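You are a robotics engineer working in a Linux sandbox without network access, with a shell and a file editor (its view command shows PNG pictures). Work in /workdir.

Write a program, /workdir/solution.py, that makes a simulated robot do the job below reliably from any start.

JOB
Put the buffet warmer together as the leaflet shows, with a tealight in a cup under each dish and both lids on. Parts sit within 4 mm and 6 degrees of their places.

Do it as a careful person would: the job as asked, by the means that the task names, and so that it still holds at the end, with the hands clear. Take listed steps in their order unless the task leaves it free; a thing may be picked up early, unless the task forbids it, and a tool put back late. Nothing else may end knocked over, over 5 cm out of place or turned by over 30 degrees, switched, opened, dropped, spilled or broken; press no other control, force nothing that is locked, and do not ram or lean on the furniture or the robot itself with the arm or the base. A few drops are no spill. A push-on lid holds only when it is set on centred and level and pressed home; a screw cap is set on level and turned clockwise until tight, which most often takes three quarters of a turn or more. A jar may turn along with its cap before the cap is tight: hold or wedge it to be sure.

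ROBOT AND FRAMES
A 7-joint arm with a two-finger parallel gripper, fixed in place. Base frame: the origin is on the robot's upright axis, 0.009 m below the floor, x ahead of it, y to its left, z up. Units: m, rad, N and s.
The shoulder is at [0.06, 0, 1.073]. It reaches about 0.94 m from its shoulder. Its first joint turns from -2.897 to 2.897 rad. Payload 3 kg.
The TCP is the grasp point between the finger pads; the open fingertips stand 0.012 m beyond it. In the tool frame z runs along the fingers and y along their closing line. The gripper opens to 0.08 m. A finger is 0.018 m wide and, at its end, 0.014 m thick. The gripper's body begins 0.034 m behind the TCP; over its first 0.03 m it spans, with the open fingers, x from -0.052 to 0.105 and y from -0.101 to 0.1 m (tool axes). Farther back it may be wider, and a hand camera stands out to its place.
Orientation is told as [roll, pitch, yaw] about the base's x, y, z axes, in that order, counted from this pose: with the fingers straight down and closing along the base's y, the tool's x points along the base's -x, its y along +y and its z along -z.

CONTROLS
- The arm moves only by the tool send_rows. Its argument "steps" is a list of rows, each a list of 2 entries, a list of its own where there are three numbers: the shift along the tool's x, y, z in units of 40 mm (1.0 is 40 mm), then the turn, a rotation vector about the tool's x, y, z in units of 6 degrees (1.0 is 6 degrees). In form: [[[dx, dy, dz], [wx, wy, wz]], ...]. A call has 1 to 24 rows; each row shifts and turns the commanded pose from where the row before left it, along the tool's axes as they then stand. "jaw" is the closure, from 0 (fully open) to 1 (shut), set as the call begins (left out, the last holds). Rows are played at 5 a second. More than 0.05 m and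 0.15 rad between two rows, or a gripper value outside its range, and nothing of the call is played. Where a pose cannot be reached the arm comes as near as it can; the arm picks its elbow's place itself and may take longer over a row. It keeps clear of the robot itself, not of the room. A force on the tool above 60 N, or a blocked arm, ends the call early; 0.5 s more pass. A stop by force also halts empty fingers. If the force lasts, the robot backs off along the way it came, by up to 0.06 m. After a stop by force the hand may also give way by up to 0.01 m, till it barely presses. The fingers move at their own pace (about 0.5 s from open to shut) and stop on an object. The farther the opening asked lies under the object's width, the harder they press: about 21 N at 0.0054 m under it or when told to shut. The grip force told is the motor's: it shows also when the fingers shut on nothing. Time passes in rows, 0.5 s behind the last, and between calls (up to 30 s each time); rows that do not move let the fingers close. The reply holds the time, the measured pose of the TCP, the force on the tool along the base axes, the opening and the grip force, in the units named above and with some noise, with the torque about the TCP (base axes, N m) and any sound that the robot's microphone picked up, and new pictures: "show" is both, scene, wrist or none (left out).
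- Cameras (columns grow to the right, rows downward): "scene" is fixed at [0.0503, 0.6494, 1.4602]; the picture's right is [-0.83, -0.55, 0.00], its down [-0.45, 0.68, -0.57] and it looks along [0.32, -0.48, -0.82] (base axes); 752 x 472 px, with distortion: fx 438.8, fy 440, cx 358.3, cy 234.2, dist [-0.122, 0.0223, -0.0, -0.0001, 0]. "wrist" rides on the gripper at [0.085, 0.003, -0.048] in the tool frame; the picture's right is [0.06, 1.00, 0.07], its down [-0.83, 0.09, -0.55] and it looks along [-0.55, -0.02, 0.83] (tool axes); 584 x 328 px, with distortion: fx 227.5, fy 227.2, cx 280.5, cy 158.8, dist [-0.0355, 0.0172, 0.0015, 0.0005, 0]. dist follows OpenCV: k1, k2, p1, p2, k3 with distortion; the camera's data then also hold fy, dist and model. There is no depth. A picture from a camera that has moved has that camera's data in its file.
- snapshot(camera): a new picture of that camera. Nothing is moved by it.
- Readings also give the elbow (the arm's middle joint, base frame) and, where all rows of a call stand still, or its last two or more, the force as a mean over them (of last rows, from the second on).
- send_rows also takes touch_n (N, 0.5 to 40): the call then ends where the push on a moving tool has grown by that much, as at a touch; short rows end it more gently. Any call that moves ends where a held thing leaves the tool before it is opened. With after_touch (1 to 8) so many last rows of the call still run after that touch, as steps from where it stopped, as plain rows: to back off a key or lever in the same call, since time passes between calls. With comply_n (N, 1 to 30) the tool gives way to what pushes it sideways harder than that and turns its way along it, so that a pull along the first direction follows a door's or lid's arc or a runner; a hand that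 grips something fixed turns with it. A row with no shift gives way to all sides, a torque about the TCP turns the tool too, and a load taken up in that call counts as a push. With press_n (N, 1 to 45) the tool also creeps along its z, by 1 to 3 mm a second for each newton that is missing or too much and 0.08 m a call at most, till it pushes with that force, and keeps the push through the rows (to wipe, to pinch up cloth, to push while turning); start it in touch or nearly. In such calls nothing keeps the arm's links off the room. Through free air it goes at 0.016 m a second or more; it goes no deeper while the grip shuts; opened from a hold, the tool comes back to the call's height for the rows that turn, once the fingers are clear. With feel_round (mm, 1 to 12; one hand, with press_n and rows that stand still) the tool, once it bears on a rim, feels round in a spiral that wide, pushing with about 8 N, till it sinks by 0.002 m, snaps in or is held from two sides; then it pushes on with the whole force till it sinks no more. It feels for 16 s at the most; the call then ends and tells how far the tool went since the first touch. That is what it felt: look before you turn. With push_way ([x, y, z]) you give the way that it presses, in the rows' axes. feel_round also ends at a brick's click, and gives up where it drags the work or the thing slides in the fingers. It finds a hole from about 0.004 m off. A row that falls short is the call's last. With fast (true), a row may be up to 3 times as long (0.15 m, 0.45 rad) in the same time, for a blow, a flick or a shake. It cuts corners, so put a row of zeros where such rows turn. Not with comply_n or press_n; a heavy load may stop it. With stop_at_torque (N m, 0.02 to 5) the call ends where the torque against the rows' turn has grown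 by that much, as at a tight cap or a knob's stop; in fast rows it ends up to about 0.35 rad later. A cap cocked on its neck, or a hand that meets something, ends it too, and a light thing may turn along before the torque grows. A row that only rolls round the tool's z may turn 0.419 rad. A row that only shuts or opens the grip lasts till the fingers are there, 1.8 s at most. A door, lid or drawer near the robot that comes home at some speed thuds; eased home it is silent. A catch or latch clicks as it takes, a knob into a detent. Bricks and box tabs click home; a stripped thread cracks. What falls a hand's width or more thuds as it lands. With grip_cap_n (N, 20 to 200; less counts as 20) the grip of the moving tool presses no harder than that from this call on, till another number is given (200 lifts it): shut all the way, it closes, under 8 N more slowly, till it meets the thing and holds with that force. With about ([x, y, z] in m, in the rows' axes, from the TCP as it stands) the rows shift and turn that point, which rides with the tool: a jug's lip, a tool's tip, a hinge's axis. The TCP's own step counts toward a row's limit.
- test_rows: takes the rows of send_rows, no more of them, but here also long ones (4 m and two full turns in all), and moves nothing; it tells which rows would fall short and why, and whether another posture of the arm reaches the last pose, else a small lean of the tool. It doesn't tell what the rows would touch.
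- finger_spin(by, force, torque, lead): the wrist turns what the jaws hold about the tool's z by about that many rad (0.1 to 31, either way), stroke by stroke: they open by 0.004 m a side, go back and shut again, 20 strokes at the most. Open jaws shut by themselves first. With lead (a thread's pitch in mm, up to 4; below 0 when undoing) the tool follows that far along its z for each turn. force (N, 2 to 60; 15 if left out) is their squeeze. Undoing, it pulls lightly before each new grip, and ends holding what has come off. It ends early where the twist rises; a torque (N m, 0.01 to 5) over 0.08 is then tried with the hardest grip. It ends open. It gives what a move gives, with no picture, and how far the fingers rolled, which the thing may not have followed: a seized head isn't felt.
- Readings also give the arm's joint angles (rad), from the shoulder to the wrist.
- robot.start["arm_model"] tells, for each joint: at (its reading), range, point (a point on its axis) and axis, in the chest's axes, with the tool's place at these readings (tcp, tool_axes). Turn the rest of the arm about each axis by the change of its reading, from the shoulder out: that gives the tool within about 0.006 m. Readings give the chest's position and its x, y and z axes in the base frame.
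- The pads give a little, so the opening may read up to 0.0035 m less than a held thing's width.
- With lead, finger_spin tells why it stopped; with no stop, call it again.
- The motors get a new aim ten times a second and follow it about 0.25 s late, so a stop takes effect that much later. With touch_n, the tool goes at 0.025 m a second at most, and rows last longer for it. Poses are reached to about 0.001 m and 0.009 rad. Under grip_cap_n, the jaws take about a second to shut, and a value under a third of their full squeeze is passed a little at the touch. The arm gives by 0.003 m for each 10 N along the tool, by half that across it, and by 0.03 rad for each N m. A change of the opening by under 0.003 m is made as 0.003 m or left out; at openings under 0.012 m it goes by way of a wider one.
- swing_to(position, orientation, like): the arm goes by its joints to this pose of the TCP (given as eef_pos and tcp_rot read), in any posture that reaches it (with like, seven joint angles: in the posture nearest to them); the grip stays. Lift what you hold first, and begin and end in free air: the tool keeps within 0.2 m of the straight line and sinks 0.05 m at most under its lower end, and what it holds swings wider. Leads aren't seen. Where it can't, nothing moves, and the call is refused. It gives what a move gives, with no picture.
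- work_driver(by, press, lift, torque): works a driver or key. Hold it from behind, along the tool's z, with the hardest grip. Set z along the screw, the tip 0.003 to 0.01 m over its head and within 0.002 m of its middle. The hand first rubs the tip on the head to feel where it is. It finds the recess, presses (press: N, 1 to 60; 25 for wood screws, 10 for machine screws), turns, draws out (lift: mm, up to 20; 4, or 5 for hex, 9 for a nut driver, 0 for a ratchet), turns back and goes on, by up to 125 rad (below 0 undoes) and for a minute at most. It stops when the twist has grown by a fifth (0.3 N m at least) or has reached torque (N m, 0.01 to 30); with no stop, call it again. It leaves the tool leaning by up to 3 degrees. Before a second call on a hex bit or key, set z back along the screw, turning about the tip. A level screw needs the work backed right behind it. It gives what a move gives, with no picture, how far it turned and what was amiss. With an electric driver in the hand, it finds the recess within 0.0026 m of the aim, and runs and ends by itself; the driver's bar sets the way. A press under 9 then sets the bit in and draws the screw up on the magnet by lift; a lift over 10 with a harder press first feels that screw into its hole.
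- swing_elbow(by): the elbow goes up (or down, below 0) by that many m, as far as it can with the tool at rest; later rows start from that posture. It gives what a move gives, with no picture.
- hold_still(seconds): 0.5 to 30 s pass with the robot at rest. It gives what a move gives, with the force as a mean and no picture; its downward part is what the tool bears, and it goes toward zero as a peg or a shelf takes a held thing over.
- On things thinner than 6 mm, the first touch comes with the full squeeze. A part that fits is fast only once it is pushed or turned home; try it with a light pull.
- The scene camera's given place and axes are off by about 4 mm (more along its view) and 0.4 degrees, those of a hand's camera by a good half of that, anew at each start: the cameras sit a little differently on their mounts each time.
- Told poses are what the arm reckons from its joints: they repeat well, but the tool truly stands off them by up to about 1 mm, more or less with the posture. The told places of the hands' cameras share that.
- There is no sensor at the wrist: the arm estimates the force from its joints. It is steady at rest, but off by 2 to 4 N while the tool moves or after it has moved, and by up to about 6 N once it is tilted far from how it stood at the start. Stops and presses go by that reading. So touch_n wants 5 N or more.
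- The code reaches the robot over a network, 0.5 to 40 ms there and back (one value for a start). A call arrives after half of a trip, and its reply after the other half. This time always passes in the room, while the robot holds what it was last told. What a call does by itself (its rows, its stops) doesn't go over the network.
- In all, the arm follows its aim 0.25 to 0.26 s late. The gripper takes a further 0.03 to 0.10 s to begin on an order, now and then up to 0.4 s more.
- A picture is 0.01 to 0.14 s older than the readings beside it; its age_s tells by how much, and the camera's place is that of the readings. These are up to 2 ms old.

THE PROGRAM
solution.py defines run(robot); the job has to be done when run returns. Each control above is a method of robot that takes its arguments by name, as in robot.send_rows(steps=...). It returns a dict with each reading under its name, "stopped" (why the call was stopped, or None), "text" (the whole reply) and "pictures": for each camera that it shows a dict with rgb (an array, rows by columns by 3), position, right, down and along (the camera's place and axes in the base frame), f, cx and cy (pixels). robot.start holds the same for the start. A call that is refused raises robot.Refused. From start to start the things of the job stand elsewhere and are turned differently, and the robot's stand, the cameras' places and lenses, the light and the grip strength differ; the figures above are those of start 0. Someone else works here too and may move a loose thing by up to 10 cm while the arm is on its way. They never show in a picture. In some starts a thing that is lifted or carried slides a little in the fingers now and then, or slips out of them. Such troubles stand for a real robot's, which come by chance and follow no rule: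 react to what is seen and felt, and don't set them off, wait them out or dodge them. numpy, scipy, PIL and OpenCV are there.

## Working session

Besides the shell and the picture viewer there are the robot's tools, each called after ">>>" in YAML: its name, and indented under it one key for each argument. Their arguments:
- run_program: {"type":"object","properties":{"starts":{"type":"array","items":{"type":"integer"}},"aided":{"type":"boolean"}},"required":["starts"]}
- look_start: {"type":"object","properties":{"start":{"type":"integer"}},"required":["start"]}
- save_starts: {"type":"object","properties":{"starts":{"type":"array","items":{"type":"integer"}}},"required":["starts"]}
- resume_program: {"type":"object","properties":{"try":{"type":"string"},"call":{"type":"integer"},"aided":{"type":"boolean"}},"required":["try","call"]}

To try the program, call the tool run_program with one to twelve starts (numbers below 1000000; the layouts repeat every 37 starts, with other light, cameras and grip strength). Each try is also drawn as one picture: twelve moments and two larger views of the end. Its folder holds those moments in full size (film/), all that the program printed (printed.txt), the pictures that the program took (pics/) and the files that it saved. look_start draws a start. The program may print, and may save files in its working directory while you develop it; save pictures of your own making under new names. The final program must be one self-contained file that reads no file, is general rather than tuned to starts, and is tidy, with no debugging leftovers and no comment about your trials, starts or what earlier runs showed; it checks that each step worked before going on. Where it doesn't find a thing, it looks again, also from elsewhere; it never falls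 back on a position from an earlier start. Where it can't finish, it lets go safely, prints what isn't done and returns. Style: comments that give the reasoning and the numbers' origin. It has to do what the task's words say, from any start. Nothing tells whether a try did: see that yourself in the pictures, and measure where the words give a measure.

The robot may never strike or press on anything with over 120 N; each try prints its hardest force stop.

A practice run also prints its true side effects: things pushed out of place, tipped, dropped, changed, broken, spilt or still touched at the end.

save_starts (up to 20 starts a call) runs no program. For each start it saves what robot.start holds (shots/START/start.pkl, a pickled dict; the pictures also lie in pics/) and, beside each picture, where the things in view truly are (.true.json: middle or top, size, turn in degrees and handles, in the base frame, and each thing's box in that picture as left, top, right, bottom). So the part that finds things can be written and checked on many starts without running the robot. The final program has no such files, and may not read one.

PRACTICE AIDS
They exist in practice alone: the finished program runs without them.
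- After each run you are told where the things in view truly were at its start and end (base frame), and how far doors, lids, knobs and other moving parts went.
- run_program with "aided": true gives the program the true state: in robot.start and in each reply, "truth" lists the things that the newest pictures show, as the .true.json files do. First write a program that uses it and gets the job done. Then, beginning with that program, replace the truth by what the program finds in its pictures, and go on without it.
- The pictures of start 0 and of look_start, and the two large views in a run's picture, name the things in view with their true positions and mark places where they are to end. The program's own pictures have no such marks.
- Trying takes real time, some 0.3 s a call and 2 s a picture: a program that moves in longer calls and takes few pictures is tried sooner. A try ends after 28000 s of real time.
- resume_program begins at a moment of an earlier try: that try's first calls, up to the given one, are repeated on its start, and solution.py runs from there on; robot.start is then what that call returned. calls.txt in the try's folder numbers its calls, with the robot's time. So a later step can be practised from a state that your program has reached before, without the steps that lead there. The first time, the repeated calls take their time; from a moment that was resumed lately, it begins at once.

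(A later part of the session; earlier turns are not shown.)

>>> run_program:
  starts: [2,4,5,8,10,16,17,19]
  aided: true

```text
start 2: the program ran to its end; ended at 848 s after 484 calls; force stops 0; side effects: none; picture: runs/012_start2/film.png
truly, at the start (base frame, m): warmer base middle [0.536, 0.436, 0.76], turned -56.0 degrees; top frame middle [0.413, 0.312, 0.762], turned -51.0 degrees; side panel middle [0.682, 0.221, 0.809], turned 170.0 degrees; burner cup middle [0.59, 0.196, 0.763], turned -26.0 degrees; tealight middle [0.76, 0.099, 0.759], turned -172.0 degrees; small steel dish middle [0.223, 0.703, 0.78], turned 134.0 degrees; small steel lid middle [0.072, 0.612, 0.771], turned -169.0 degrees; side panel middle [0.711, 0.261, 0.809], turned 145.0 degrees; burner cup middle [0.632, 0.098, 0.763], turned 26.0 degrees; tealight middle [0.64, 0.183, 0.767], turned 40.0 degrees; small steel dish middle [0.335, 0.582, 0.78], turned -156.0 degrees; small steel lid middle [0.197, 0.47, 0.771], turned 127.0 degrees; serving board middle [0.222, 0.582, 0.751], turned -48.0 degrees
truly, at the end (base frame, m): top frame middle [0.536, 0.437, 0.867], turned -57.0 degrees; small steel dish middle [0.504, 0.485, 0.834], turned 123.0 degrees; small steel lid middle [0.567, 0.39, 0.869], turned 123.0 degrees; side panel middle [0.47, 0.537, 0.81], turned -147.0 degrees; small steel dish middle [0.566, 0.39, 0.834], turned 123.0 degrees; small steel lid middle [0.505, 0.485, 0.869], turned 123.0 degrees; buffet warmer leaflet middle [0.73, 0.578, 0.88], turned -53.0 degrees; serving board middle [0.222, 0.582, 0.751], turned -48.0 degrees; slotted board middle [0.654, 0.18, 0.759], turned -35.0 degrees
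373 Setback: no lid is in sight and within reach.
409 Setback: a lid is not where it should be.
481 The buffet warmer is complete.
484 c -0,-1,z17 0,1,z17|t 0,-1,z25 1,-0,z25|p -1,-1,z64 0,2,z64|f -1,1,z121|d -2,1,z88 -1,-1,z88|l -1,-0,z123 -2,2,z123

start 4: the program ran to its end; ended at 1090 s after 463 calls; force stops 0; side effects: none; picture: runs/012_start4/film.png
truly, at the start (base frame, m): warmer base middle [0.556, 0.573, 0.754], turned -49.0 degrees; top frame middle [0.428, 0.445, 0.755], turned -57.0 degrees; side panel middle [0.711, 0.361, 0.801], turned 129.0 degrees; burner cup middle [0.826, 0.278, 0.748], turned 6.0 degrees; tealight middle [0.666, 0.362, 0.76], turned 150.0 degrees; small steel dish middle [0.153, 0.737, 0.773], turned 169.0 degrees; small steel lid middle [0.263, 0.632, 0.765], turned 140.0 degrees; side panel middle [0.749, 0.392, 0.801], turned 129.0 degrees; burner cup middle [0.584, 0.305, 0.756], turned 98.0 degrees; tealight middle [0.712, 0.188, 0.752], turned 72.0 degrees; small steel dish middle [0.283, 0.815, 0.773], turned 51.0 degrees; small steel lid middle [0.384, 0.722, 0.765], turned -51.0 degrees; serving board middle [0.289, 0.73, 0.744], turned -51.0 degrees
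truly, at the end (base frame, m): warmer base middle [0.556, 0.573, 0.754], turned -49.0 degrees; top frame middle [0.428, 0.445, 0.755], turned -57.0 degrees; side panel middle [0.708, 0.357, 0.801], turned 129.0 degrees; burner cup middle [0.826, 0.278, 0.748], turned 6.0 degrees; tealight middle [0.665, 0.361, 0.76], turned 150.0 degrees; small steel dish middle [0.153, 0.737, 0.773], turned 169.0 degrees; small steel lid middle [0.263, 0.632, 0.765], turned 140.0 degrees; side panel middle [0.748, 0.39, 0.801], turned 129.0 degrees; burner cup middle [0.593, 0.53, 0.757], turned 111.0 degrees; tealight middle [0.712, 0.188, 0.752], turned 72.0 degrees; small steel dish middle [0.283, 0.815, 0.773], turned 51.0 degrees; small steel lid middle [0.384, 0.722, 0.765], turned -51.0 degrees; slotted board middle [0.672, 0.329, 0.752], turned -51.0 degrees
ded pose now lies on the row's line, as far along as the tool got).
100 Setback: the hand fell short of its aim (stopped in row 3: the force on the tool changed by as much as was asked; the commanded pose now lies on the row's line, as far along as the tool got).
136 Setback: the hand fell short of its aim (stopped in row 3: the force on the tool changed by as much as was asked; the commanded pose now lies on the row's line, as far along as the tool got).
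172 Setback: the hand fell short of its aim (stopped in row 3: the force on the tool changed by as much as was asked; the commanded pose now lies on the row's line, as far along as the tool got).
208 Setback: the hand fell short of its aim (stopped in row 3: the force on the tool changed by as much as was asked; the commanded pose now lies on the row's line, as far along as the tool got).
244 Setback: the hand fell short of its aim (stopped in row 3: the force on the tool changed by as much as was asked; the commanded pose now lies on the row's line, as far along as the tool got).
280 Setback: the hand fell short of its aim (stopped in row 3: the force on the tool changed by as much as was asked; the commanded pose now lies on the row's line, as far along as the tool got).
316 Setback: the hand fell short of its aim (stopped in row 3: the force on the tool changed by as much as was asked; the commanded pose now lies on the row's line, as far along as the tool got).
352 Setback: the hand fell short of its aim (stopped in row 3: the force on the tool changed by as much as was asked; the commanded pose now lies on the row's line, as far along as the tool got).
388 Setback: the hand fell short of its aim (stopped in row 3: the force on the tool changed by as much as was asked; the commanded pose now lies on the row's line, as far along as the tool got).
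424 Setback: the hand fell short of its aim (stopped in row 3: the force on the tool changed by as much as was asked; the commanded pose now lies on the row's line, as far along as the tool got).
460 Setback: the hand fell short of its aim (stopped in row 3: the force on the tool changed by as much as was asked; the commanded pose now lies on the row's line, as far along as the tool got).
460 Stopped, because there were too many setbacks. Not done: 1 x cup, 2 x tealight, 2 x panel, 1 x frame, 2 x dish, 2 x lid.
463 c 344,10,z8 1,-0,z17|t 176,-57,z20 337,-135,z12|p 143,-27,z62t4 145,25,z62|f 13,-181,z15|d -332,-197,z34 -306,-47,z34|l -181,-182,z26 -170,-32,z26

start 5: the program ran to its end; ended at 847 s after 493 calls; force stops 0; side effects: none; picture: runs/012_start5/film.png
truly, at the start (base frame, m): warmer base middle [0.521, 0.58, 0.758], turned -46.0 degrees; top frame middle [0.378, 0.45, 0.759], turned -44.0 degrees; side panel middle [0.676, 0.352, 0.804], turned -22.0 degrees; burner cup middle [0.521, 0.319, 0.76], turned -116.0 degrees; tealight middle [0.761, 0.269, 0.756], turned 79.0 degrees; small steel dish middle [0.239, 0.646, 0.776], turned 112.0 degrees; small steel lid middle [0.247, 0.843, 0.768], turned -74.0 degrees; side panel middle [0.712, 0.382, 0.804], turned 129.0 degrees; burner cup middle [0.597, 0.252, 0.76], turned 116.0 degrees; tealight middle [0.66, 0.255, 0.764], turned 32.0 degrees; small steel dish middle [0.353, 0.723, 0.776], turned -149.0 degrees; small steel lid middle [0.129, 0.756, 0.768], turned -60.0 degrees; serving board middle [0.242, 0.752, 0.749], turned -51.0 degrees
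truly, at the end (base frame, m): warmer base middle [0.521, 0.58, 0.758], turned -46.0 degrees; top frame middle [0.521, 0.58, 0.86], turned -46.0 degrees; side panel middle [0.601, 0.497, 0.805], turned 44.0 degrees; small steel dish middle [0.483, 0.618, 0.828], turned 134.0 degrees; small steel lid middle [0.555, 0.542, 0.861], turned -46.0 degrees; side panel middle [0.441, 0.663, 0.805], turned -136.0 degrees; small steel dish middle [0.557, 0.542, 0.828], turned 134.0 degrees; small steel lid middle [0.483, 0.618, 0.861], turned -46.0 degrees; buffet warmer leaflet middle [0.74, 0.62, 0.878], turned -49.0 degrees; slotted board middle [0.639, 0.322, 0.756], turned -51.0 degrees; serving board middle [0.242, 0.752, 0.749], turned -51.0 degrees
33 Setback: the part slipped out of the fingers.
111 Setback: the part slipped out of the fingers.
490 The buffet warmer is complete.
493 c 1,0,z17 1,1,z17|t -0,2,z24 1,0,z24|p 0,-0,z64 -0,0,z64|f 0,0,z122|d 0,-1,z88 -1,-1,z88|l -3,-2,z123 0,-1,z123

start 8: the program ran to its end; ended at 1203 s after 564 calls; force stops 0; side effects: none; picture: runs/012_start8/film.png
truly, at the start (base frame, m): warmer base middle [0.453, 0.59, 0.75], turned -33.0 degrees; top frame middle [0.331, 0.456, 0.751], turned -49.0 degrees; side panel middle [0.603, 0.409, 0.795], turned 142.0 degrees; burner cup middle [0.648, 0.22, 0.745], turned -99.0 degrees; tealight middle [0.516, 0.304, 0.756], turned -153.0 degrees; small steel dish middle [0.177, 0.805, 0.769], turned -127.0 degrees; small steel lid middle [0.283, 0.666, 0.761], turned -65.0 degrees; side panel middle [0.623, 0.457, 0.795], turned 147.0 degrees; burner cup middle [0.729, 0.333, 0.745], turned -117.0 degrees; tealight middle [0.588, 0.286, 0.756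], turned -156.0 degrees; small steel dish middle [0.043, 0.723, 0.769], turned 83.0 degrees; small steel lid middle [0.146, 0.622, 0.761], turned -58.0 degrees; slotted board middle [0.568, 0.363, 0.749], turned -34.0 degrees
truly, at the end (base frame, m): warmer base middle [0.453, 0.59, 0.75], turned -34.0 degrees; top frame middle [0.331, 0.456, 0.751], turned -49.0 degrees; side panel middle [0.603, 0.409, 0.795], turned 142.0 degrees; burner cup middle [0.498, 0.561, 0.753], turned -45.0 degrees; tealight middle [0.41, 0.619, 0.761], turned -131.0 degrees; small steel dish middle [0.177, 0.805, 0.769], turned -127.0 degrees; small steel lid middle [0.283, 0.666, 0.761], turned -65.0 degrees; side panel middle [0.359, 0.653, 0.796], turned -124.0 degrees; burner cup middle [0.41, 0.619, 0.753], turned -62.0 degrees; tealight middle [0.497, 0.56, 0.761], turned -135.0 degrees; small steel dish middle [0.043, 0.723, 0.769], turned 83.0 degrees; small steel lid middle [0.146, 0.622, 0.761], turned -58.0 degrees; buffet warmer leaflet middle [0.685, 0.743, 0.87], turned -46.0 degrees; slotted board middle [0.568, 0.363, 0.749], turned -34.0 degrees; serving board middle [0.142, 0.72, 0.742], turned -51.0 degrees
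232 Setback: no panel is in sight and within reach.
261 Setback: no panel is in sight and within reach.
291 Setback: no panel is in sight and within reach.
321 Setback: no panel is in sight and within reach.
351 Setback: no panel is in sight and within reach.
381 Setback: no panel is in sight and within reach.
411 Setback: no panel is in sight and within reach.
441 Setback: no panel is in sight and within reach.
471 Setback: no panel is in sight and within reach.
501 Setback: no panel is in sight and within reach.
531 Setback: no panel is in sight and within reach.
561 Setback: no panel is in sight and within reach.
561 Stopped, because there were too many setbacks. Not done: 1 x panel, 1 x frame, 2 x dish, 2 x lid.
564 c 1,1,z16 1,-0,z16|t 1,-0,z25 1,-0,z25|p 113,-66,z62 -0,-0,z63|f -26,-179,z14|d -296,24,z34 -362,-119,z34|l -131,-32,z25t5 -220,-145,z25

start 10: the program ran to its end; ended at 769 s after 444 calls; force stops 0; side effects: none; picture: runs/012_start10/film.png
truly, at the start (base frame, m): warmer base middle [0.581, 0.347, 0.751], turned -58.0 degrees; top frame middle [0.445, 0.261, 0.753], turned -52.0 degrees; side panel middle [0.688, 0.115, 0.797], turned 143.0 degrees; burner cup middle [0.824, 0.048, 0.746], turned 18.0 degrees; tealight middle [0.579, 0.072, 0.757], turned -75.0 degrees; small steel dish middle [0.415, 0.686, 0.77], turned 14.0 degrees; small steel lid middle [0.254, 0.483, 0.762], turned -13.0 degrees; side panel middle [0.751, 0.156, 0.797], turned -28.0 degrees; burner cup middle [0.62, 0.132, 0.754], turned -51.0 degrees; tealight middle [0.683, 0.076, 0.757], turned -169.0 degrees; small steel dish middle [0.244, 0.625, 0.77], turned 48.0 degrees; small steel lid middle [0.413, 0.519, 0.762], turned 167.0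 degrees; slotted board middle [0.681, 0.095, 0.75], turned -49.0 degrees
truly, at the end (base frame, m): warmer base middle [0.581, 0.347, 0.751], turned -58.0 degrees; top frame middle [0.581, 0.348, 0.852], turned -58.0 degrees; side panel middle [0.641, 0.251, 0.798], turned -148.0 degrees; small steel dish middle [0.608, 0.303, 0.82], turned -58.0 degrees; small steel lid middle [0.608, 0.303, 0.853], turned -58.0 degrees; side panel middle [0.521, 0.443, 0.798], turned 32.0 degrees; small steel dish middle [0.554, 0.392, 0.82], turned -58.0 degrees; small steel lid middle [0.553, 0.392, 0.853], turned 122.0 degrees; buffet warmer leaflet middle [0.753, 0.545, 0.871], turned -48.0 degrees; serving board middle [0.313, 0.569, 0.743], turned -71.0 degrees; slotted board middle [0.681, 0.095, 0.75], turned -49.0 degrees
177 Setback: the panel has slid too far to be carried.
441 The buffet warmer is complete.
444 c -1,0,z17 -1,-1,z17|t -1,-0,z25 -1,-0,z25|p -0,0,z64 0,-0,z64|f -1,1,z122|d -1,-0,z87 0,1,z87|l -1,-0,z123 -0,0,z123

start 16: the program ran to its end; ended at 721 s after 416 calls; force stops 0; side effects: none; picture: runs/012_start16/film.png
truly, at the start (base frame, m): warmer base middle [0.62, 0.535, 0.755], turned 132.0 degrees; top frame middle [0.473, 0.422, 0.757], turned -56.0 degrees; side panel middle [0.767, 0.311, 0.803], turned -80.0 degrees; burner cup middle [0.614, 0.284, 0.758], turned -36.0 degrees; tealight middle [0.697, 0.289, 0.762], turned -92.0 degrees; small steel dish middle [0.361, 0.838, 0.775], turned -51.0 degrees; small steel lid middle [0.226, 0.772, 0.767], turned 157.0 degrees; side panel middle [0.791, 0.336, 0.803], turned 119.0 degrees; burner cup middle [0.707, 0.155, 0.75], turned 13.0 degrees; tealight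 middle [0.832, 0.24, 0.759], turned -18.0 degrees; small steel dish middle [0.454, 0.727, 0.775], turned 116.0 degrees; small steel lid middle [0.319, 0.657, 0.767], turned -47.0 degrees; serving board middle [0.349, 0.743, 0.747], turned -51.0 degrees
truly, at the end (base frame, m): warmer base middle [0.62, 0.535, 0.755], turned 132.0 degrees; top frame middle [0.621, 0.535, 0.86], turned -48.0 degrees; side panel middle [0.699, 0.448, 0.804], turned -138.0 degrees; small steel dish middle [0.658, 0.494, 0.827], turned -49.0 degrees; small steel lid middle [0.584, 0.575, 0.862], turned 132.0 degrees; side panel middle [0.541, 0.623, 0.804], turned -138.0 degrees; small steel dish middle [0.584, 0.575, 0.827], turned 132.0 degrees; small steel lid middle [0.658, 0.495, 0.862], turned -49.0 degrees; buffet warmer leaflet middle [0.836, 0.671, 0.875], turned -45.0 degrees; slotted board middle [0.724, 0.29, 0.754], turned -64.0 degrees
36 Setback: the fingers missed the cup.
413 The buffet warmer is complete.
416 c -0,-0,z18 0,1,z18|t 0,-1,z26 -0,1,z26|p 0,-0,z64 1,-0,z64|f -1,-1,z122|d -1,-1,z88 -1,-0,z88|l -1,-0,z124 -0,-1,z124

start 17: the program ran to its end; ended at 834 s after 483 calls; force stops 0; side effects: none; picture: runs/012_start17/film.png
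truly, at the start (base frame, m): warmer base middle [0.488, 0.48, 0.756], turned -59.0 degrees; top frame middle [0.338, 0.386, 0.758], turned -53.0 degrees; side panel middle [0.642, 0.249, 0.802], turned -18.0 degrees; burner cup middle [0.502, 0.205, 0.759], turned -26.0 degrees; tealight middle [0.71, 0.162, 0.755], turned -45.0 degrees; small steel dish middle [0.216, 0.832, 0.775], turned -102.0 degrees; small steel lid middle [0.09, 0.657, 0.767], turned -178.0 degrees; side panel middle [0.675, 0.287, 0.802], turned 132.0 degrees; burner cup middle [0.589, 0.143, 0.759], turned 130.0 degrees; tealight middle [0.609, 0.355, 0.759], turned 145.0 degrees; small steel dish middle [0.287, 0.665, 0.775], turned 158.0 degrees; small steel lid middle [0.176, 0.532, 0.767], turned 54.0 degrees; serving board middle [0.191, 0.664, 0.747], turned -48.0 degrees
truly, at the end (base frame, m): top frame middle [0.487, 0.481, 0.858], turned -59.0 degrees; small steel dish middle [0.461, 0.526, 0.826], turned -59.0 degrees; small steel lid middle [0.461, 0.527, 0.859], turned 121.0 degrees; side panel middle [0.428, 0.578, 0.803], turned -148.0 degrees; small steel dish middle [0.514, 0.436, 0.826], turned 121.0 degrees; small steel lid middle [0.514, 0.435, 0.859], turned -59.0 degrees; buffet warmer leaflet middle [0.665, 0.71, 0.876], turned -56.0 degrees; serving board middle [0.191, 0.664, 0.747], turned -48.0 degrees; slotted board middle [0.606, 0.224, 0.755], turned -48.0 degrees
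36 Setback: the part slipped out of the fingers.
98 Setback: the part slipped out of the fingers.
435 Setback: a lid is not where it should be.
480 The buffet warmer is complete.
483 c 0,-1,z17 -0,-2,z17|t -1,-0,z25 -0,-2,z25|p -1,-0,z63 -1,-1,z63|f -1,-0,z122|d -0,1,z88 -2,-0,z88|l -1,1,z123 -1,-1,z123

start 19: the program ran to its end; ended at 1130 s after 515 calls; force stops 0; side effects: none; picture: runs/012_start19/film.png
truly, at the start (base frame, m): warmer base middle [0.586, 0.429, 0.75], turned -56.0 degrees; top frame middle [0.451, 0.314, 0.752], turned -45.0 degrees; side panel middle [0.744, 0.202, 0.796], turned 132.0 degrees; burner cup middle [0.571, 0.18, 0.751], turned -87.0 degrees; tealight middle [0.822, 0.141, 0.749], turned -18.0 degrees; small steel dish middle [0.207, 0.694, 0.769], turned 115.0 degrees; small steel lid middle [0.345, 0.718, 0.761], turned 115.0 degrees; side panel middle [0.765, 0.212, 0.796], turned 131.0 degrees; burner cup middle [0.682, 0.052, 0.752], turned 0.0 degrees; tealight middle [0.747, 0.089, 0.753], turned -21.0 degrees; small steel dish middle [0.437, 0.584, 0.769], turned 105.0 degrees; small steel lid middle [0.288, 0.529, 0.761], turned -152.0 degrees
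truly, at the end (base frame, m): warmer base middle [0.586, 0.429, 0.75], turned -56.0 degrees; top frame middle [0.451, 0.314, 0.752], turned -45.0 degrees; side panel middle [0.843, 0.231, 0.752], turned 140.0 degrees; burner cup middle [0.556, 0.472, 0.754], turned 39.0 degrees; tealight middle [0.557, 0.472, 0.761], turned 4.0 degrees; small steel dish middle [0.207, 0.694, 0.769], turned 115.0 degrees; small steel lid middle [0.345, 0.718, 0.761], turned 115.0 degrees; side panel middle [0.8, 0.233, 0.754], turned 128.0 degrees; burner cup middle [0.616, 0.385, 0.754], turned 97.0 degrees; tealight middle [0.616, 0.384, 0.761], turned -179.0 degrees; small steel dish middle [0.437, 0.584, 0.769], turned 105.0 degrees; small steel lid middle [0.288, 0.529, 0.761], turned -152.0 degrees; buffet warmer leaflet middle [0.822, 0.506, 0.87], turned -55.0 degrees; slotted board middle [0.674, 0.183, 0.749], turned -44.0 degrees; serving board middle [0.342, 0.627, 0.742], turned -62.0 degrees
143 Setback: the part slipped out of the fingers.
212 Setback: no panel is in sight and within reach.
242 Setback: no panel is in sight and within reach.
272 Setback: no panel is in sight and within reach.
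302 Setback: no panel is in sight and within reach.
332 Setback: no panel is in sight and within reach.
362 Setback: no panel is in sight and within reach.
392 Setback: no panel is in sight and within reach.
422 Setback: no panel is in sight and within reach.
452 Setback: no panel is in sight and within reach.
482 Setback: no panel is in sight and within reach.
512 Setback: no panel is in sight and within reach.
512 Stopped, because there were too many setbacks. Not done: 2 x panel, 1 x frame, 2 x dish, 2 x lid.
515 c 1,-1,z17 0,0,z17|t 1,0,z25 1,-0,z25t180|p 194,102,z15t101 168,68,z17t107|f 20,-176,z15|d -378,-166,z33 -159,-37,z33|l -321,-38,z25 -196,-191,z25
```

```bash
cd /workdir/dev; python3 slides.py ../runs/012_*
```

```text
../runs/012_start10
grip 28
   38 cup +8s up134 d[2, -1, 1] tilt1 w43.6
   105 tealight +9s up43 d[0, 0, 5] tilt1 w33.6
   143 tealight +10s up126 d[1, -3, 1] tilt0 w33.6
   176 panel +2s up24 d[-3, 0, 24] tilt0 w2.0
   215 panel +8s up127 d[2, -1, 1] tilt0 w2.8
   312 dish +2s up24 d[1, 1, 4] tilt4 w12.0
   349 dish +9s up148 d[-3, -2, 1] tilt6 w12.0
   418 lid +11s up100 d[0, 0, 5] tilt1 w20.0
../runs/012_start16
grip 46
   233 panel +14s up43 d[-1, 2, 1] tilt0 w3.0
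   300 dish +2s up25 d[0, 1, 3] tilt3 w11.9
   328 dish +2s up25 d[1, 1, 2] tilt2 w11.6
../runs/012_start17
grip 21
   36 cup +11s up76 d[0, 1, 75] tilt0 w0.0
   98 tealight +4s up134 d[-1, 1, 135] tilt0 w0.0
   417 lid +10s up137 d[0, 0, 8] tilt0 w20.3
../runs/012_start19
grip 25
   74 cup +9s up51 d[1, 0, 3] tilt1 w42.8
   143 tealight +6s up51 d[3, -3, 47] tilt163 w0.0
../runs/012_start2
grip 60
   365 dish +23s up62 d[-2, 0, 1] tilt5 w12.4
../runs/012_start4 grip 40
../runs/012_start5
grip 32
   33 cup +4s up68 d[-1, -1, 69] tilt0 w0.0
   111 cup +2s up24 d[0, 0, 25] tilt0 w0.0
   217 tealight +9s up136 d[0, 0, 6] tilt0 w34.3
   362 dish +5s up152 d[0, -2, 2] tilt4 w11.7
   407 dish +14s up107 d[0, 2, 2] tilt4 w11.9
../runs/012_start8 grip 29
```

```bash
cd /workdir/dev; wc -l src/*.py x_log.py; cat build.sh; cat src/00_head.py src/10_shapes.py
```

```text
   96 src/00_head.py
  258 src/10_shapes.py
  224 src/20_vision.py
   84 src/30_search.py
  163 src/40_arm.py
  191 src/50_plan.py
  219 src/60_scene.py
  297 src/70_job.py
   77 x_log.py
 1609 total
#!/bin/bash
# usage: build.sh [extra files]
cd /workdir/dev; cat src/*.py "$@" > ../solution.py; python3 -m py_compile ../solution.py && wc -l ../solution.py
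"""Put the buffet warmer together in the order that its leaflet shows.

The base stays where it stands. Onto it go the two burner cups, the tealights,
the side panels, the top frame, the dishes and the lids.

The fits leave about a millimetre of play, so every part is located by fitting a
model of its edges to pictures of the hand camera, whose mounting is calibrated
on the base first. A part is looked at again just before it is gripped, in the
hand just before it is set down, and once more after it has been let go.
"""
from collections import namedtuple
from functools import cached_property
from itertools import product

import cv2
import numpy as np
from scipy import ndimage
from scipy.spatial import ConvexHull, cKDTree
from scipy.spatial.transform import Rotation

MM = 0.001
X, Y, Z = np.eye(3)


# ---------------------------------------------------------------- geometry

def unit(v):
    v = np.asarray(v, float)
    return v / (np.linalg.norm(v, axis=-1, keepdims=True) + 1e-12)


def norm(v):
    return np.linalg.norm(v, axis=-1)


def turn(rotvec):
    return cv2.Rodrigues(np.array(rotvec, float))[0]


def rotvec(matrix):
    return Rotation.from_matrix(matrix).as_rotvec()


def wrap(angle, period=2 * np.pi):
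    return (angle + period / 2) % period - period / 2


def bearing(v):
    return float(np.arctan2(v[1], v[0]))


def heading(angle):
    return np.array([np.cos(angle), np.sin(angle), 0.0])


class Pose:
    """A rigid placement: `pose @ pose` chains, `pose @ points` maps points."""

    def __init__(self, p=(0, 0, 0), R=np.eye(3)):
        self.p = np.array(p, float)
        self.R = np.array(R, float)

    def __matmul__(self, other):
        if isinstance(other, Pose):
            R = self.R @ other.R
            # One Newton step toward a true rotation keeps rounding errors from building up.
            return Pose(self.p + self.R @ other.p, 1.5 * R - 0.5 * R @ R.T @ R)
        return np.asarray(other, float) @ self.R.T + self.p

    def inv(self):
        return Pose(-self.p @ self.R, self.R.T)

    def shifted(self, by):
        return Pose(self.p + by, self.R)

    def turned(self, by, about=None):
        about = self.p if about is None else about
        R = turn(by)
        return Pose(about + R @ (self.p - about), R @ self.R)

    def at_height(self, z):
        return Pose((*self.p[:2], z), self.R)

    @property
    def yaw(self):
        return bearing(self.R[:, 0])

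    @property
    def tilt(self):
        return float(np.arccos(np.clip(self.R[2, 2], -1, 1)))


def upright(p, yaw=0.0):
    return Pose(p, turn(yaw * Z))


# ------------------------------------------------------------------- parts
BASE_HALF = [134.5, 67.6, 7.6, 1.5]
RING = [57, 25.8, 29.1, 12.4]
CHANNEL = [122, 5.8, 65, 26.2]
MOUTH = [3.1, 61.1]
FRAME_HALF = [140, 70, 2]
OPENING = [57, 45.3, 53.8]
SLOT = [122, 34, 2.7, 12.5]
HANDLE = [136.2, 3.3, 19.4, 28.5]
PANEL = [59.85, 1.5, 97.5, 2]
TAB = [34, 10.8, 108.4, 3.4]
FLANGE = [54.1, 62.6, 22, 49.2]
BOWL = [44.9, 53.4, 13]
BOWL_FOOT = [37.7, 45.5, 7]
LID = [52.15, 60.6, 20.2, 8.5]
KNOB = [11.5, 19, 32.2, 1.2]
CUP = [24, 21, 15.2, 23.9]
LIGHT = [18.75, 23.4]


def rounded(half_x, half_y, radius=0.0, at=(0, 0), facets=6):
    """Counter-clockwise outline of a rectangle with rounded corners, or a circle."""
    points = []
    for k, (sx, sy) in enumerate(((1, 1), (-1, 1), (-1, -1), (1, -1))):
        for a in (k + np.linspace(0, 1, facets + 1)) * np.pi / 2:
            points.append((sx * (half_x - radius) + radius * np.cos(a),
                           sy * (half_y - radius) + radius * np.sin(a)))
    points = np.array(points) + at
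    return points[norm(points - np.roll(points, 1, 0)) > 1e-6]


def circle(radius, at=(0, 0), facets=8):
    """The corners lie a little outside, so that the facets' middles are on the circle."""
    radius = radius / np.cos(np.pi / 4 / facets)
    return rounded(radius, radius, radius, at, facets)


def at_height(outline, z):
    return np.column_stack([outline, np.full(len(outline), float(z))])


def lattice(xs, ys, zs):
    return np.stack(np.meshgrid(xs, ys, zs), -1).reshape(-1, 3) * MM


# An edge shows whenever its first face does, only as a silhouette, or only in a close-up.
PLAIN, SILHOUETTE, CLOSE_UP = range(3)


class Shape:
    """A part's visible edges, its convex solids (what it hides) and its skin (what can be hit).

    An edge sample holds its place, its direction, the normals of the two faces that meet
    there, and `shade`: +1 or -1 where the first face is known to be lighter or darker than
    what lies beyond the edge. Its `kind` tells when it can be seen.
    """

    def __init__(self, name, period):
        self.name = name
        self.period = period        # the part looks the same after this turn; 0 if it is round
        self.edges = np.zeros((0, 14))
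        self.planes = np.zeros((0, 4))
        self.first_plane = []
        self.skin = np.zeros((0, 3))
        self.dark = np.zeros((0, 3))    # points on its black paint

    def line(self, a, b, face, side, shade=0, kind=PLAIN, pitch=5.0):
        a, b = np.asarray(a, float), np.asarray(b, float)
        count = max(1, int(round(norm(b - a) / pitch)))
        points = a + (np.arange(count)[:, None] + 0.5) / count * (b - a)
        rest = np.r_[unit(b - a), face, side, shade, kind]
        self.edges = np.vstack([self.edges, np.hstack([points * MM, np.tile(rest, (count, 1))])])
        self.skin = np.vstack([self.skin, points * MM])

    def loop(self, corners, face=Z, hole=False, **style):
        for a, b in zip(corners, np.roll(corners, -1, 0)):
            side = unit(np.cross(b - a, face))
            self.line(a, b, face, -side if hole else side, **style)

    def wall(self, rings, shade=0):
        """The silhouettes of a body that runs through these outlines, from its foot up."""
        rings = np.array(rings)
        ahead = np.roll(rings, -1, 1)
        faces = unit(np.cross((ahead - rings)[:-1], np.diff(rings, axis=0)))
        axis = unit(rings[-1].mean(0) - rings[0].mean(0))
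        caps = np.tile(axis, (1, rings.shape[1], 1))
        bands = np.concatenate([-caps, faces, caps])
        for i in range(len(rings)):
            for j in range(rings.shape[1]):
                self.line(rings[i, j], ahead[i, j], bands[i + 1, j], bands[i, j], shade, SILHOUETTE)
                if i:
                    self.line(rings[i - 1, j], rings[i, j], faces[i - 1, j], faces[i - 1, j - 1],
                              shade, SILHOUETTE)

    def solid(self, *rings):
        planes = ConvexHull(np.vstack(rings) * MM).equations
        self.first_plane.append(len(self.planes))
        self.planes = np.vstack([self.planes, np.unique(planes.round(6), axis=0)])

    def prism(self, outline, foot, top):
        rings = [at_height(outline, foot), at_height(outline, top)]
        self.solid(*rings)
        return rings


def base_shape():
    shape = Shape("base", np.pi)
    shape.wall(shape.prism(rounded(*BASE_HALF[:2]), BASE_HALF[3], BASE_HALF[2]))
    for end in (-1, 1):
        at = (end * RING[0], 0)
        shape.loop(at_height(circle(RING[1], at), RING[3]), hole=True, shade=1)
        shape.loop(at_height(circle(RING[2], at), RING[3]), shade=1)
        at = (end * CHANNEL[0], 0)
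        _, top = shape.prism(rounded(*CHANNEL[1:3], at=at), BASE_HALF[2], CHANNEL[3])
        shape.loop(top)
        shape.loop(at_height(rounded(*MOUTH, at=at), CHANNEL[3]), hole=True, shade=1)
    shape.dark = lattice((-105, -57, 0, 57, 105), (-50, 0, 50), BASE_HALF[2])
    return shape


def frame_shape():
    shape = Shape("frame", np.pi)
    hx, hy, top = FRAME_HALF
    shape.loop(at_height(rounded(hx, hy), top))
    shape.prism(rounded(OPENING[0] - OPENING[1], hy), 0, top)
    inner = OPENING[0] + OPENING[1]
    for end in (-1, 1):
        shape.loop(at_height(rounded(*OPENING[1:], at=(end * OPENING[0], 0)), top), hole=True)
        shape.prism(rounded((hx - inner) / 2, hy, at=(end * (hx + inner) / 2, 0)), 0, top)
        shape.prism(rounded(hx, (hy - OPENING[2]) / 2, at=(0, end * (hy + OPENING[2]) / 2)), 0, top)
        for side in (-1, 1):
            slot = rounded(*SLOT[2:], at=(end * SLOT[0], side * SLOT[1]))
            shape.loop(at_height(slot, top), hole=True)
        shape.wall(shape.prism(rounded(*HANDLE[1:3], at=(end * HANDLE[0], 0)), top, HANDLE[3]), -1)
    shape.dark = lattice((-HANDLE[0], HANDLE[0]), (-12, 0, 12), HANDLE[3] * 0.6)
    return shape


def panel_shape():
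    shape = Shape("panel", np.pi)
    half, thick, top, cut = PANEL
    mid, tab, tip, bevel = TAB

    def faces(outline):
        return [np.array([(x, y, z) for x, z in outline], float) for y in (thick, -thick)]

    def tab_at(x):
        return [(x + tab, top), (x + tab, tip - bevel), (x + tab - bevel, tip),
                (x - tab + bevel, tip), (x - tab, tip - bevel), (x - tab, top)]

    body = [(-half, top), (-half, cut), (cut - half, 0), (half - cut, 0), (half, cut), (half, top)]
    front, back = faces(body + tab_at(mid) + tab_at(-mid))
    shape.wall([front, back], -1)
    shape.edges = shape.edges[shape.edges[:, 2] > 0]    # its foot is lost in its own shadow
    # A held panel is seen edge-on, and only the creases across its edge tell if it has slid.
    sides = unit(np.cross(np.roll(front, -1, 0) - front, -Y))
    for k, corner in enumerate(front):
        shape.line(corner * (1, 0.7, 1), corner * (1, -0.7, 1), sides[k], sides[k - 1], 0, CLOSE_UP, 0.7)
    for outline in (body, tab_at(mid), tab_at(-mid)):
        shape.solid(*faces(outline))
    shape.skin = np.vstack([shape.skin, lattice(np.linspace(-half, half, 13), 0, np.linspace(0, top, 11))])
    shape.dark = np.vstack([lattice((-52, -26, 0, 26, 52), 0, (30, 62, 90)), lattice((-mid, mid), 0, top + 5)])
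    return shape


def dish_shape():
    shape = Shape("dish", np.pi)
    top = FLANGE[3]
    shape.loop(shape.prism(rounded(*FLANGE[:3]), top - 1, top)[1])
    foot, mouth = at_height(rounded(*BOWL_FOOT), 0), at_height(rounded(*BOWL), top)
    shape.loop(mouth, hole=True)
    shape.solid(foot, mouth)
    shape.loop(foot[::-1], face=-Z, kind=SILHOUETTE)
    return shape


def lid_shape():
    shape = Shape("lid", np.pi)
    shape.loop(shape.prism(rounded(*LID[:3]), LID[3] - 1, LID[3])[1])
    radius, foot, top, bevel = KNOB
    rings = [at_height(circle(r, facets=5), z) for r, z in
             ((radius - bevel, foot), (radius, foot + bevel), (radius, top - bevel), (radius - bevel, top))]
    shape.wall(rings, -1)
    shape.solid(*rings)
    shape.dark = lattice((-5, 5), (-5, 5), top - 3)
    return shape


def cup_shape():
    shape = Shape("cup", 0)
    foot, rim = at_height(circle(CUP[3]), 0), at_height(circle(CUP[0]), CUP[2])
    shape.solid(foot, rim)
    shape.wall([foot, rim])
    shape.loop(rim)
    shape.loop(at_height(circle(CUP[1]), CUP[2]), hole=True)
    return shape


def tealight_shape():
    shape = Shape("tealight", 0)
    foot, top = shape.prism(circle(LIGHT[0]), 0, LIGHT[1])
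    shape.wall([foot, top])
    shape.loop(top, shade=1)
    return shape


def finger_shape():
    """In tool axes, from the pad's face. It only ever hides things."""
    shape = Shape("finger", 0)
    _, root = shape.prism(rounded(9, 7, at=(0, 7)), 12, -4)
    shape.solid(root, at_height(rounded(10, 12, at=(0, 24)), -34))
    return shape


def all_shapes():
    return {s.name: s for s in (base_shape(), frame_shape(), panel_shape(), dish_shape(),
                                lid_shape(), cup_shape(), tealight_shape(), finger_shape())}


SHAPES = all_shapes()


class Part:
    """One thing in the room: its shape, its size relative to that shape and its pose."""

    def __init__(self, name, pose, scale=1.0):
        self.name = name
        self.shape = SHAPES[name]
        self.pose = pose
        self.scale = scale
        self.seat = None        # where it has been seen to sit in the warmer

    def at(self, *local_mm):
        return self.pose @ (np.array(local_mm) * MM * self.scale)

    def moved_to(self, pose):
        return Part(self.name, pose, self.scale)

    def middle(self):
        return self.at(0, 0, self.shape.skin[:, 2].max() / 2 / MM)

    def skin(self):
        return self.pose @ (self.shape.skin * self.scale)

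    def blocks(self, starts, ends, margin):
        """Which of these stretches of sight pass through the part, grown by the margin?"""
        into = self.pose.inv()
        normals, offsets = self.shape.planes[:, :3], self.shape.planes[:, 3] * self.scale - margin
        outside = (into @ starts) @ normals.T + offsets
        rate = ((ends - starts) @ into.R.T) @ normals.T
        rate[np.abs(rate) < 1e-9] = 1e-9
        cross = -outside / rate
        enter = np.maximum.reduceat(np.where(rate < 0, cross, 0), self.shape.first_plane, axis=1)
        leave = np.minimum.reduceat(np.where(rate > 0, cross, 1), self.shape.first_plane, axis=1)
        return (np.minimum(leave, 1) > np.maximum(enter, 0)).any(1)
```

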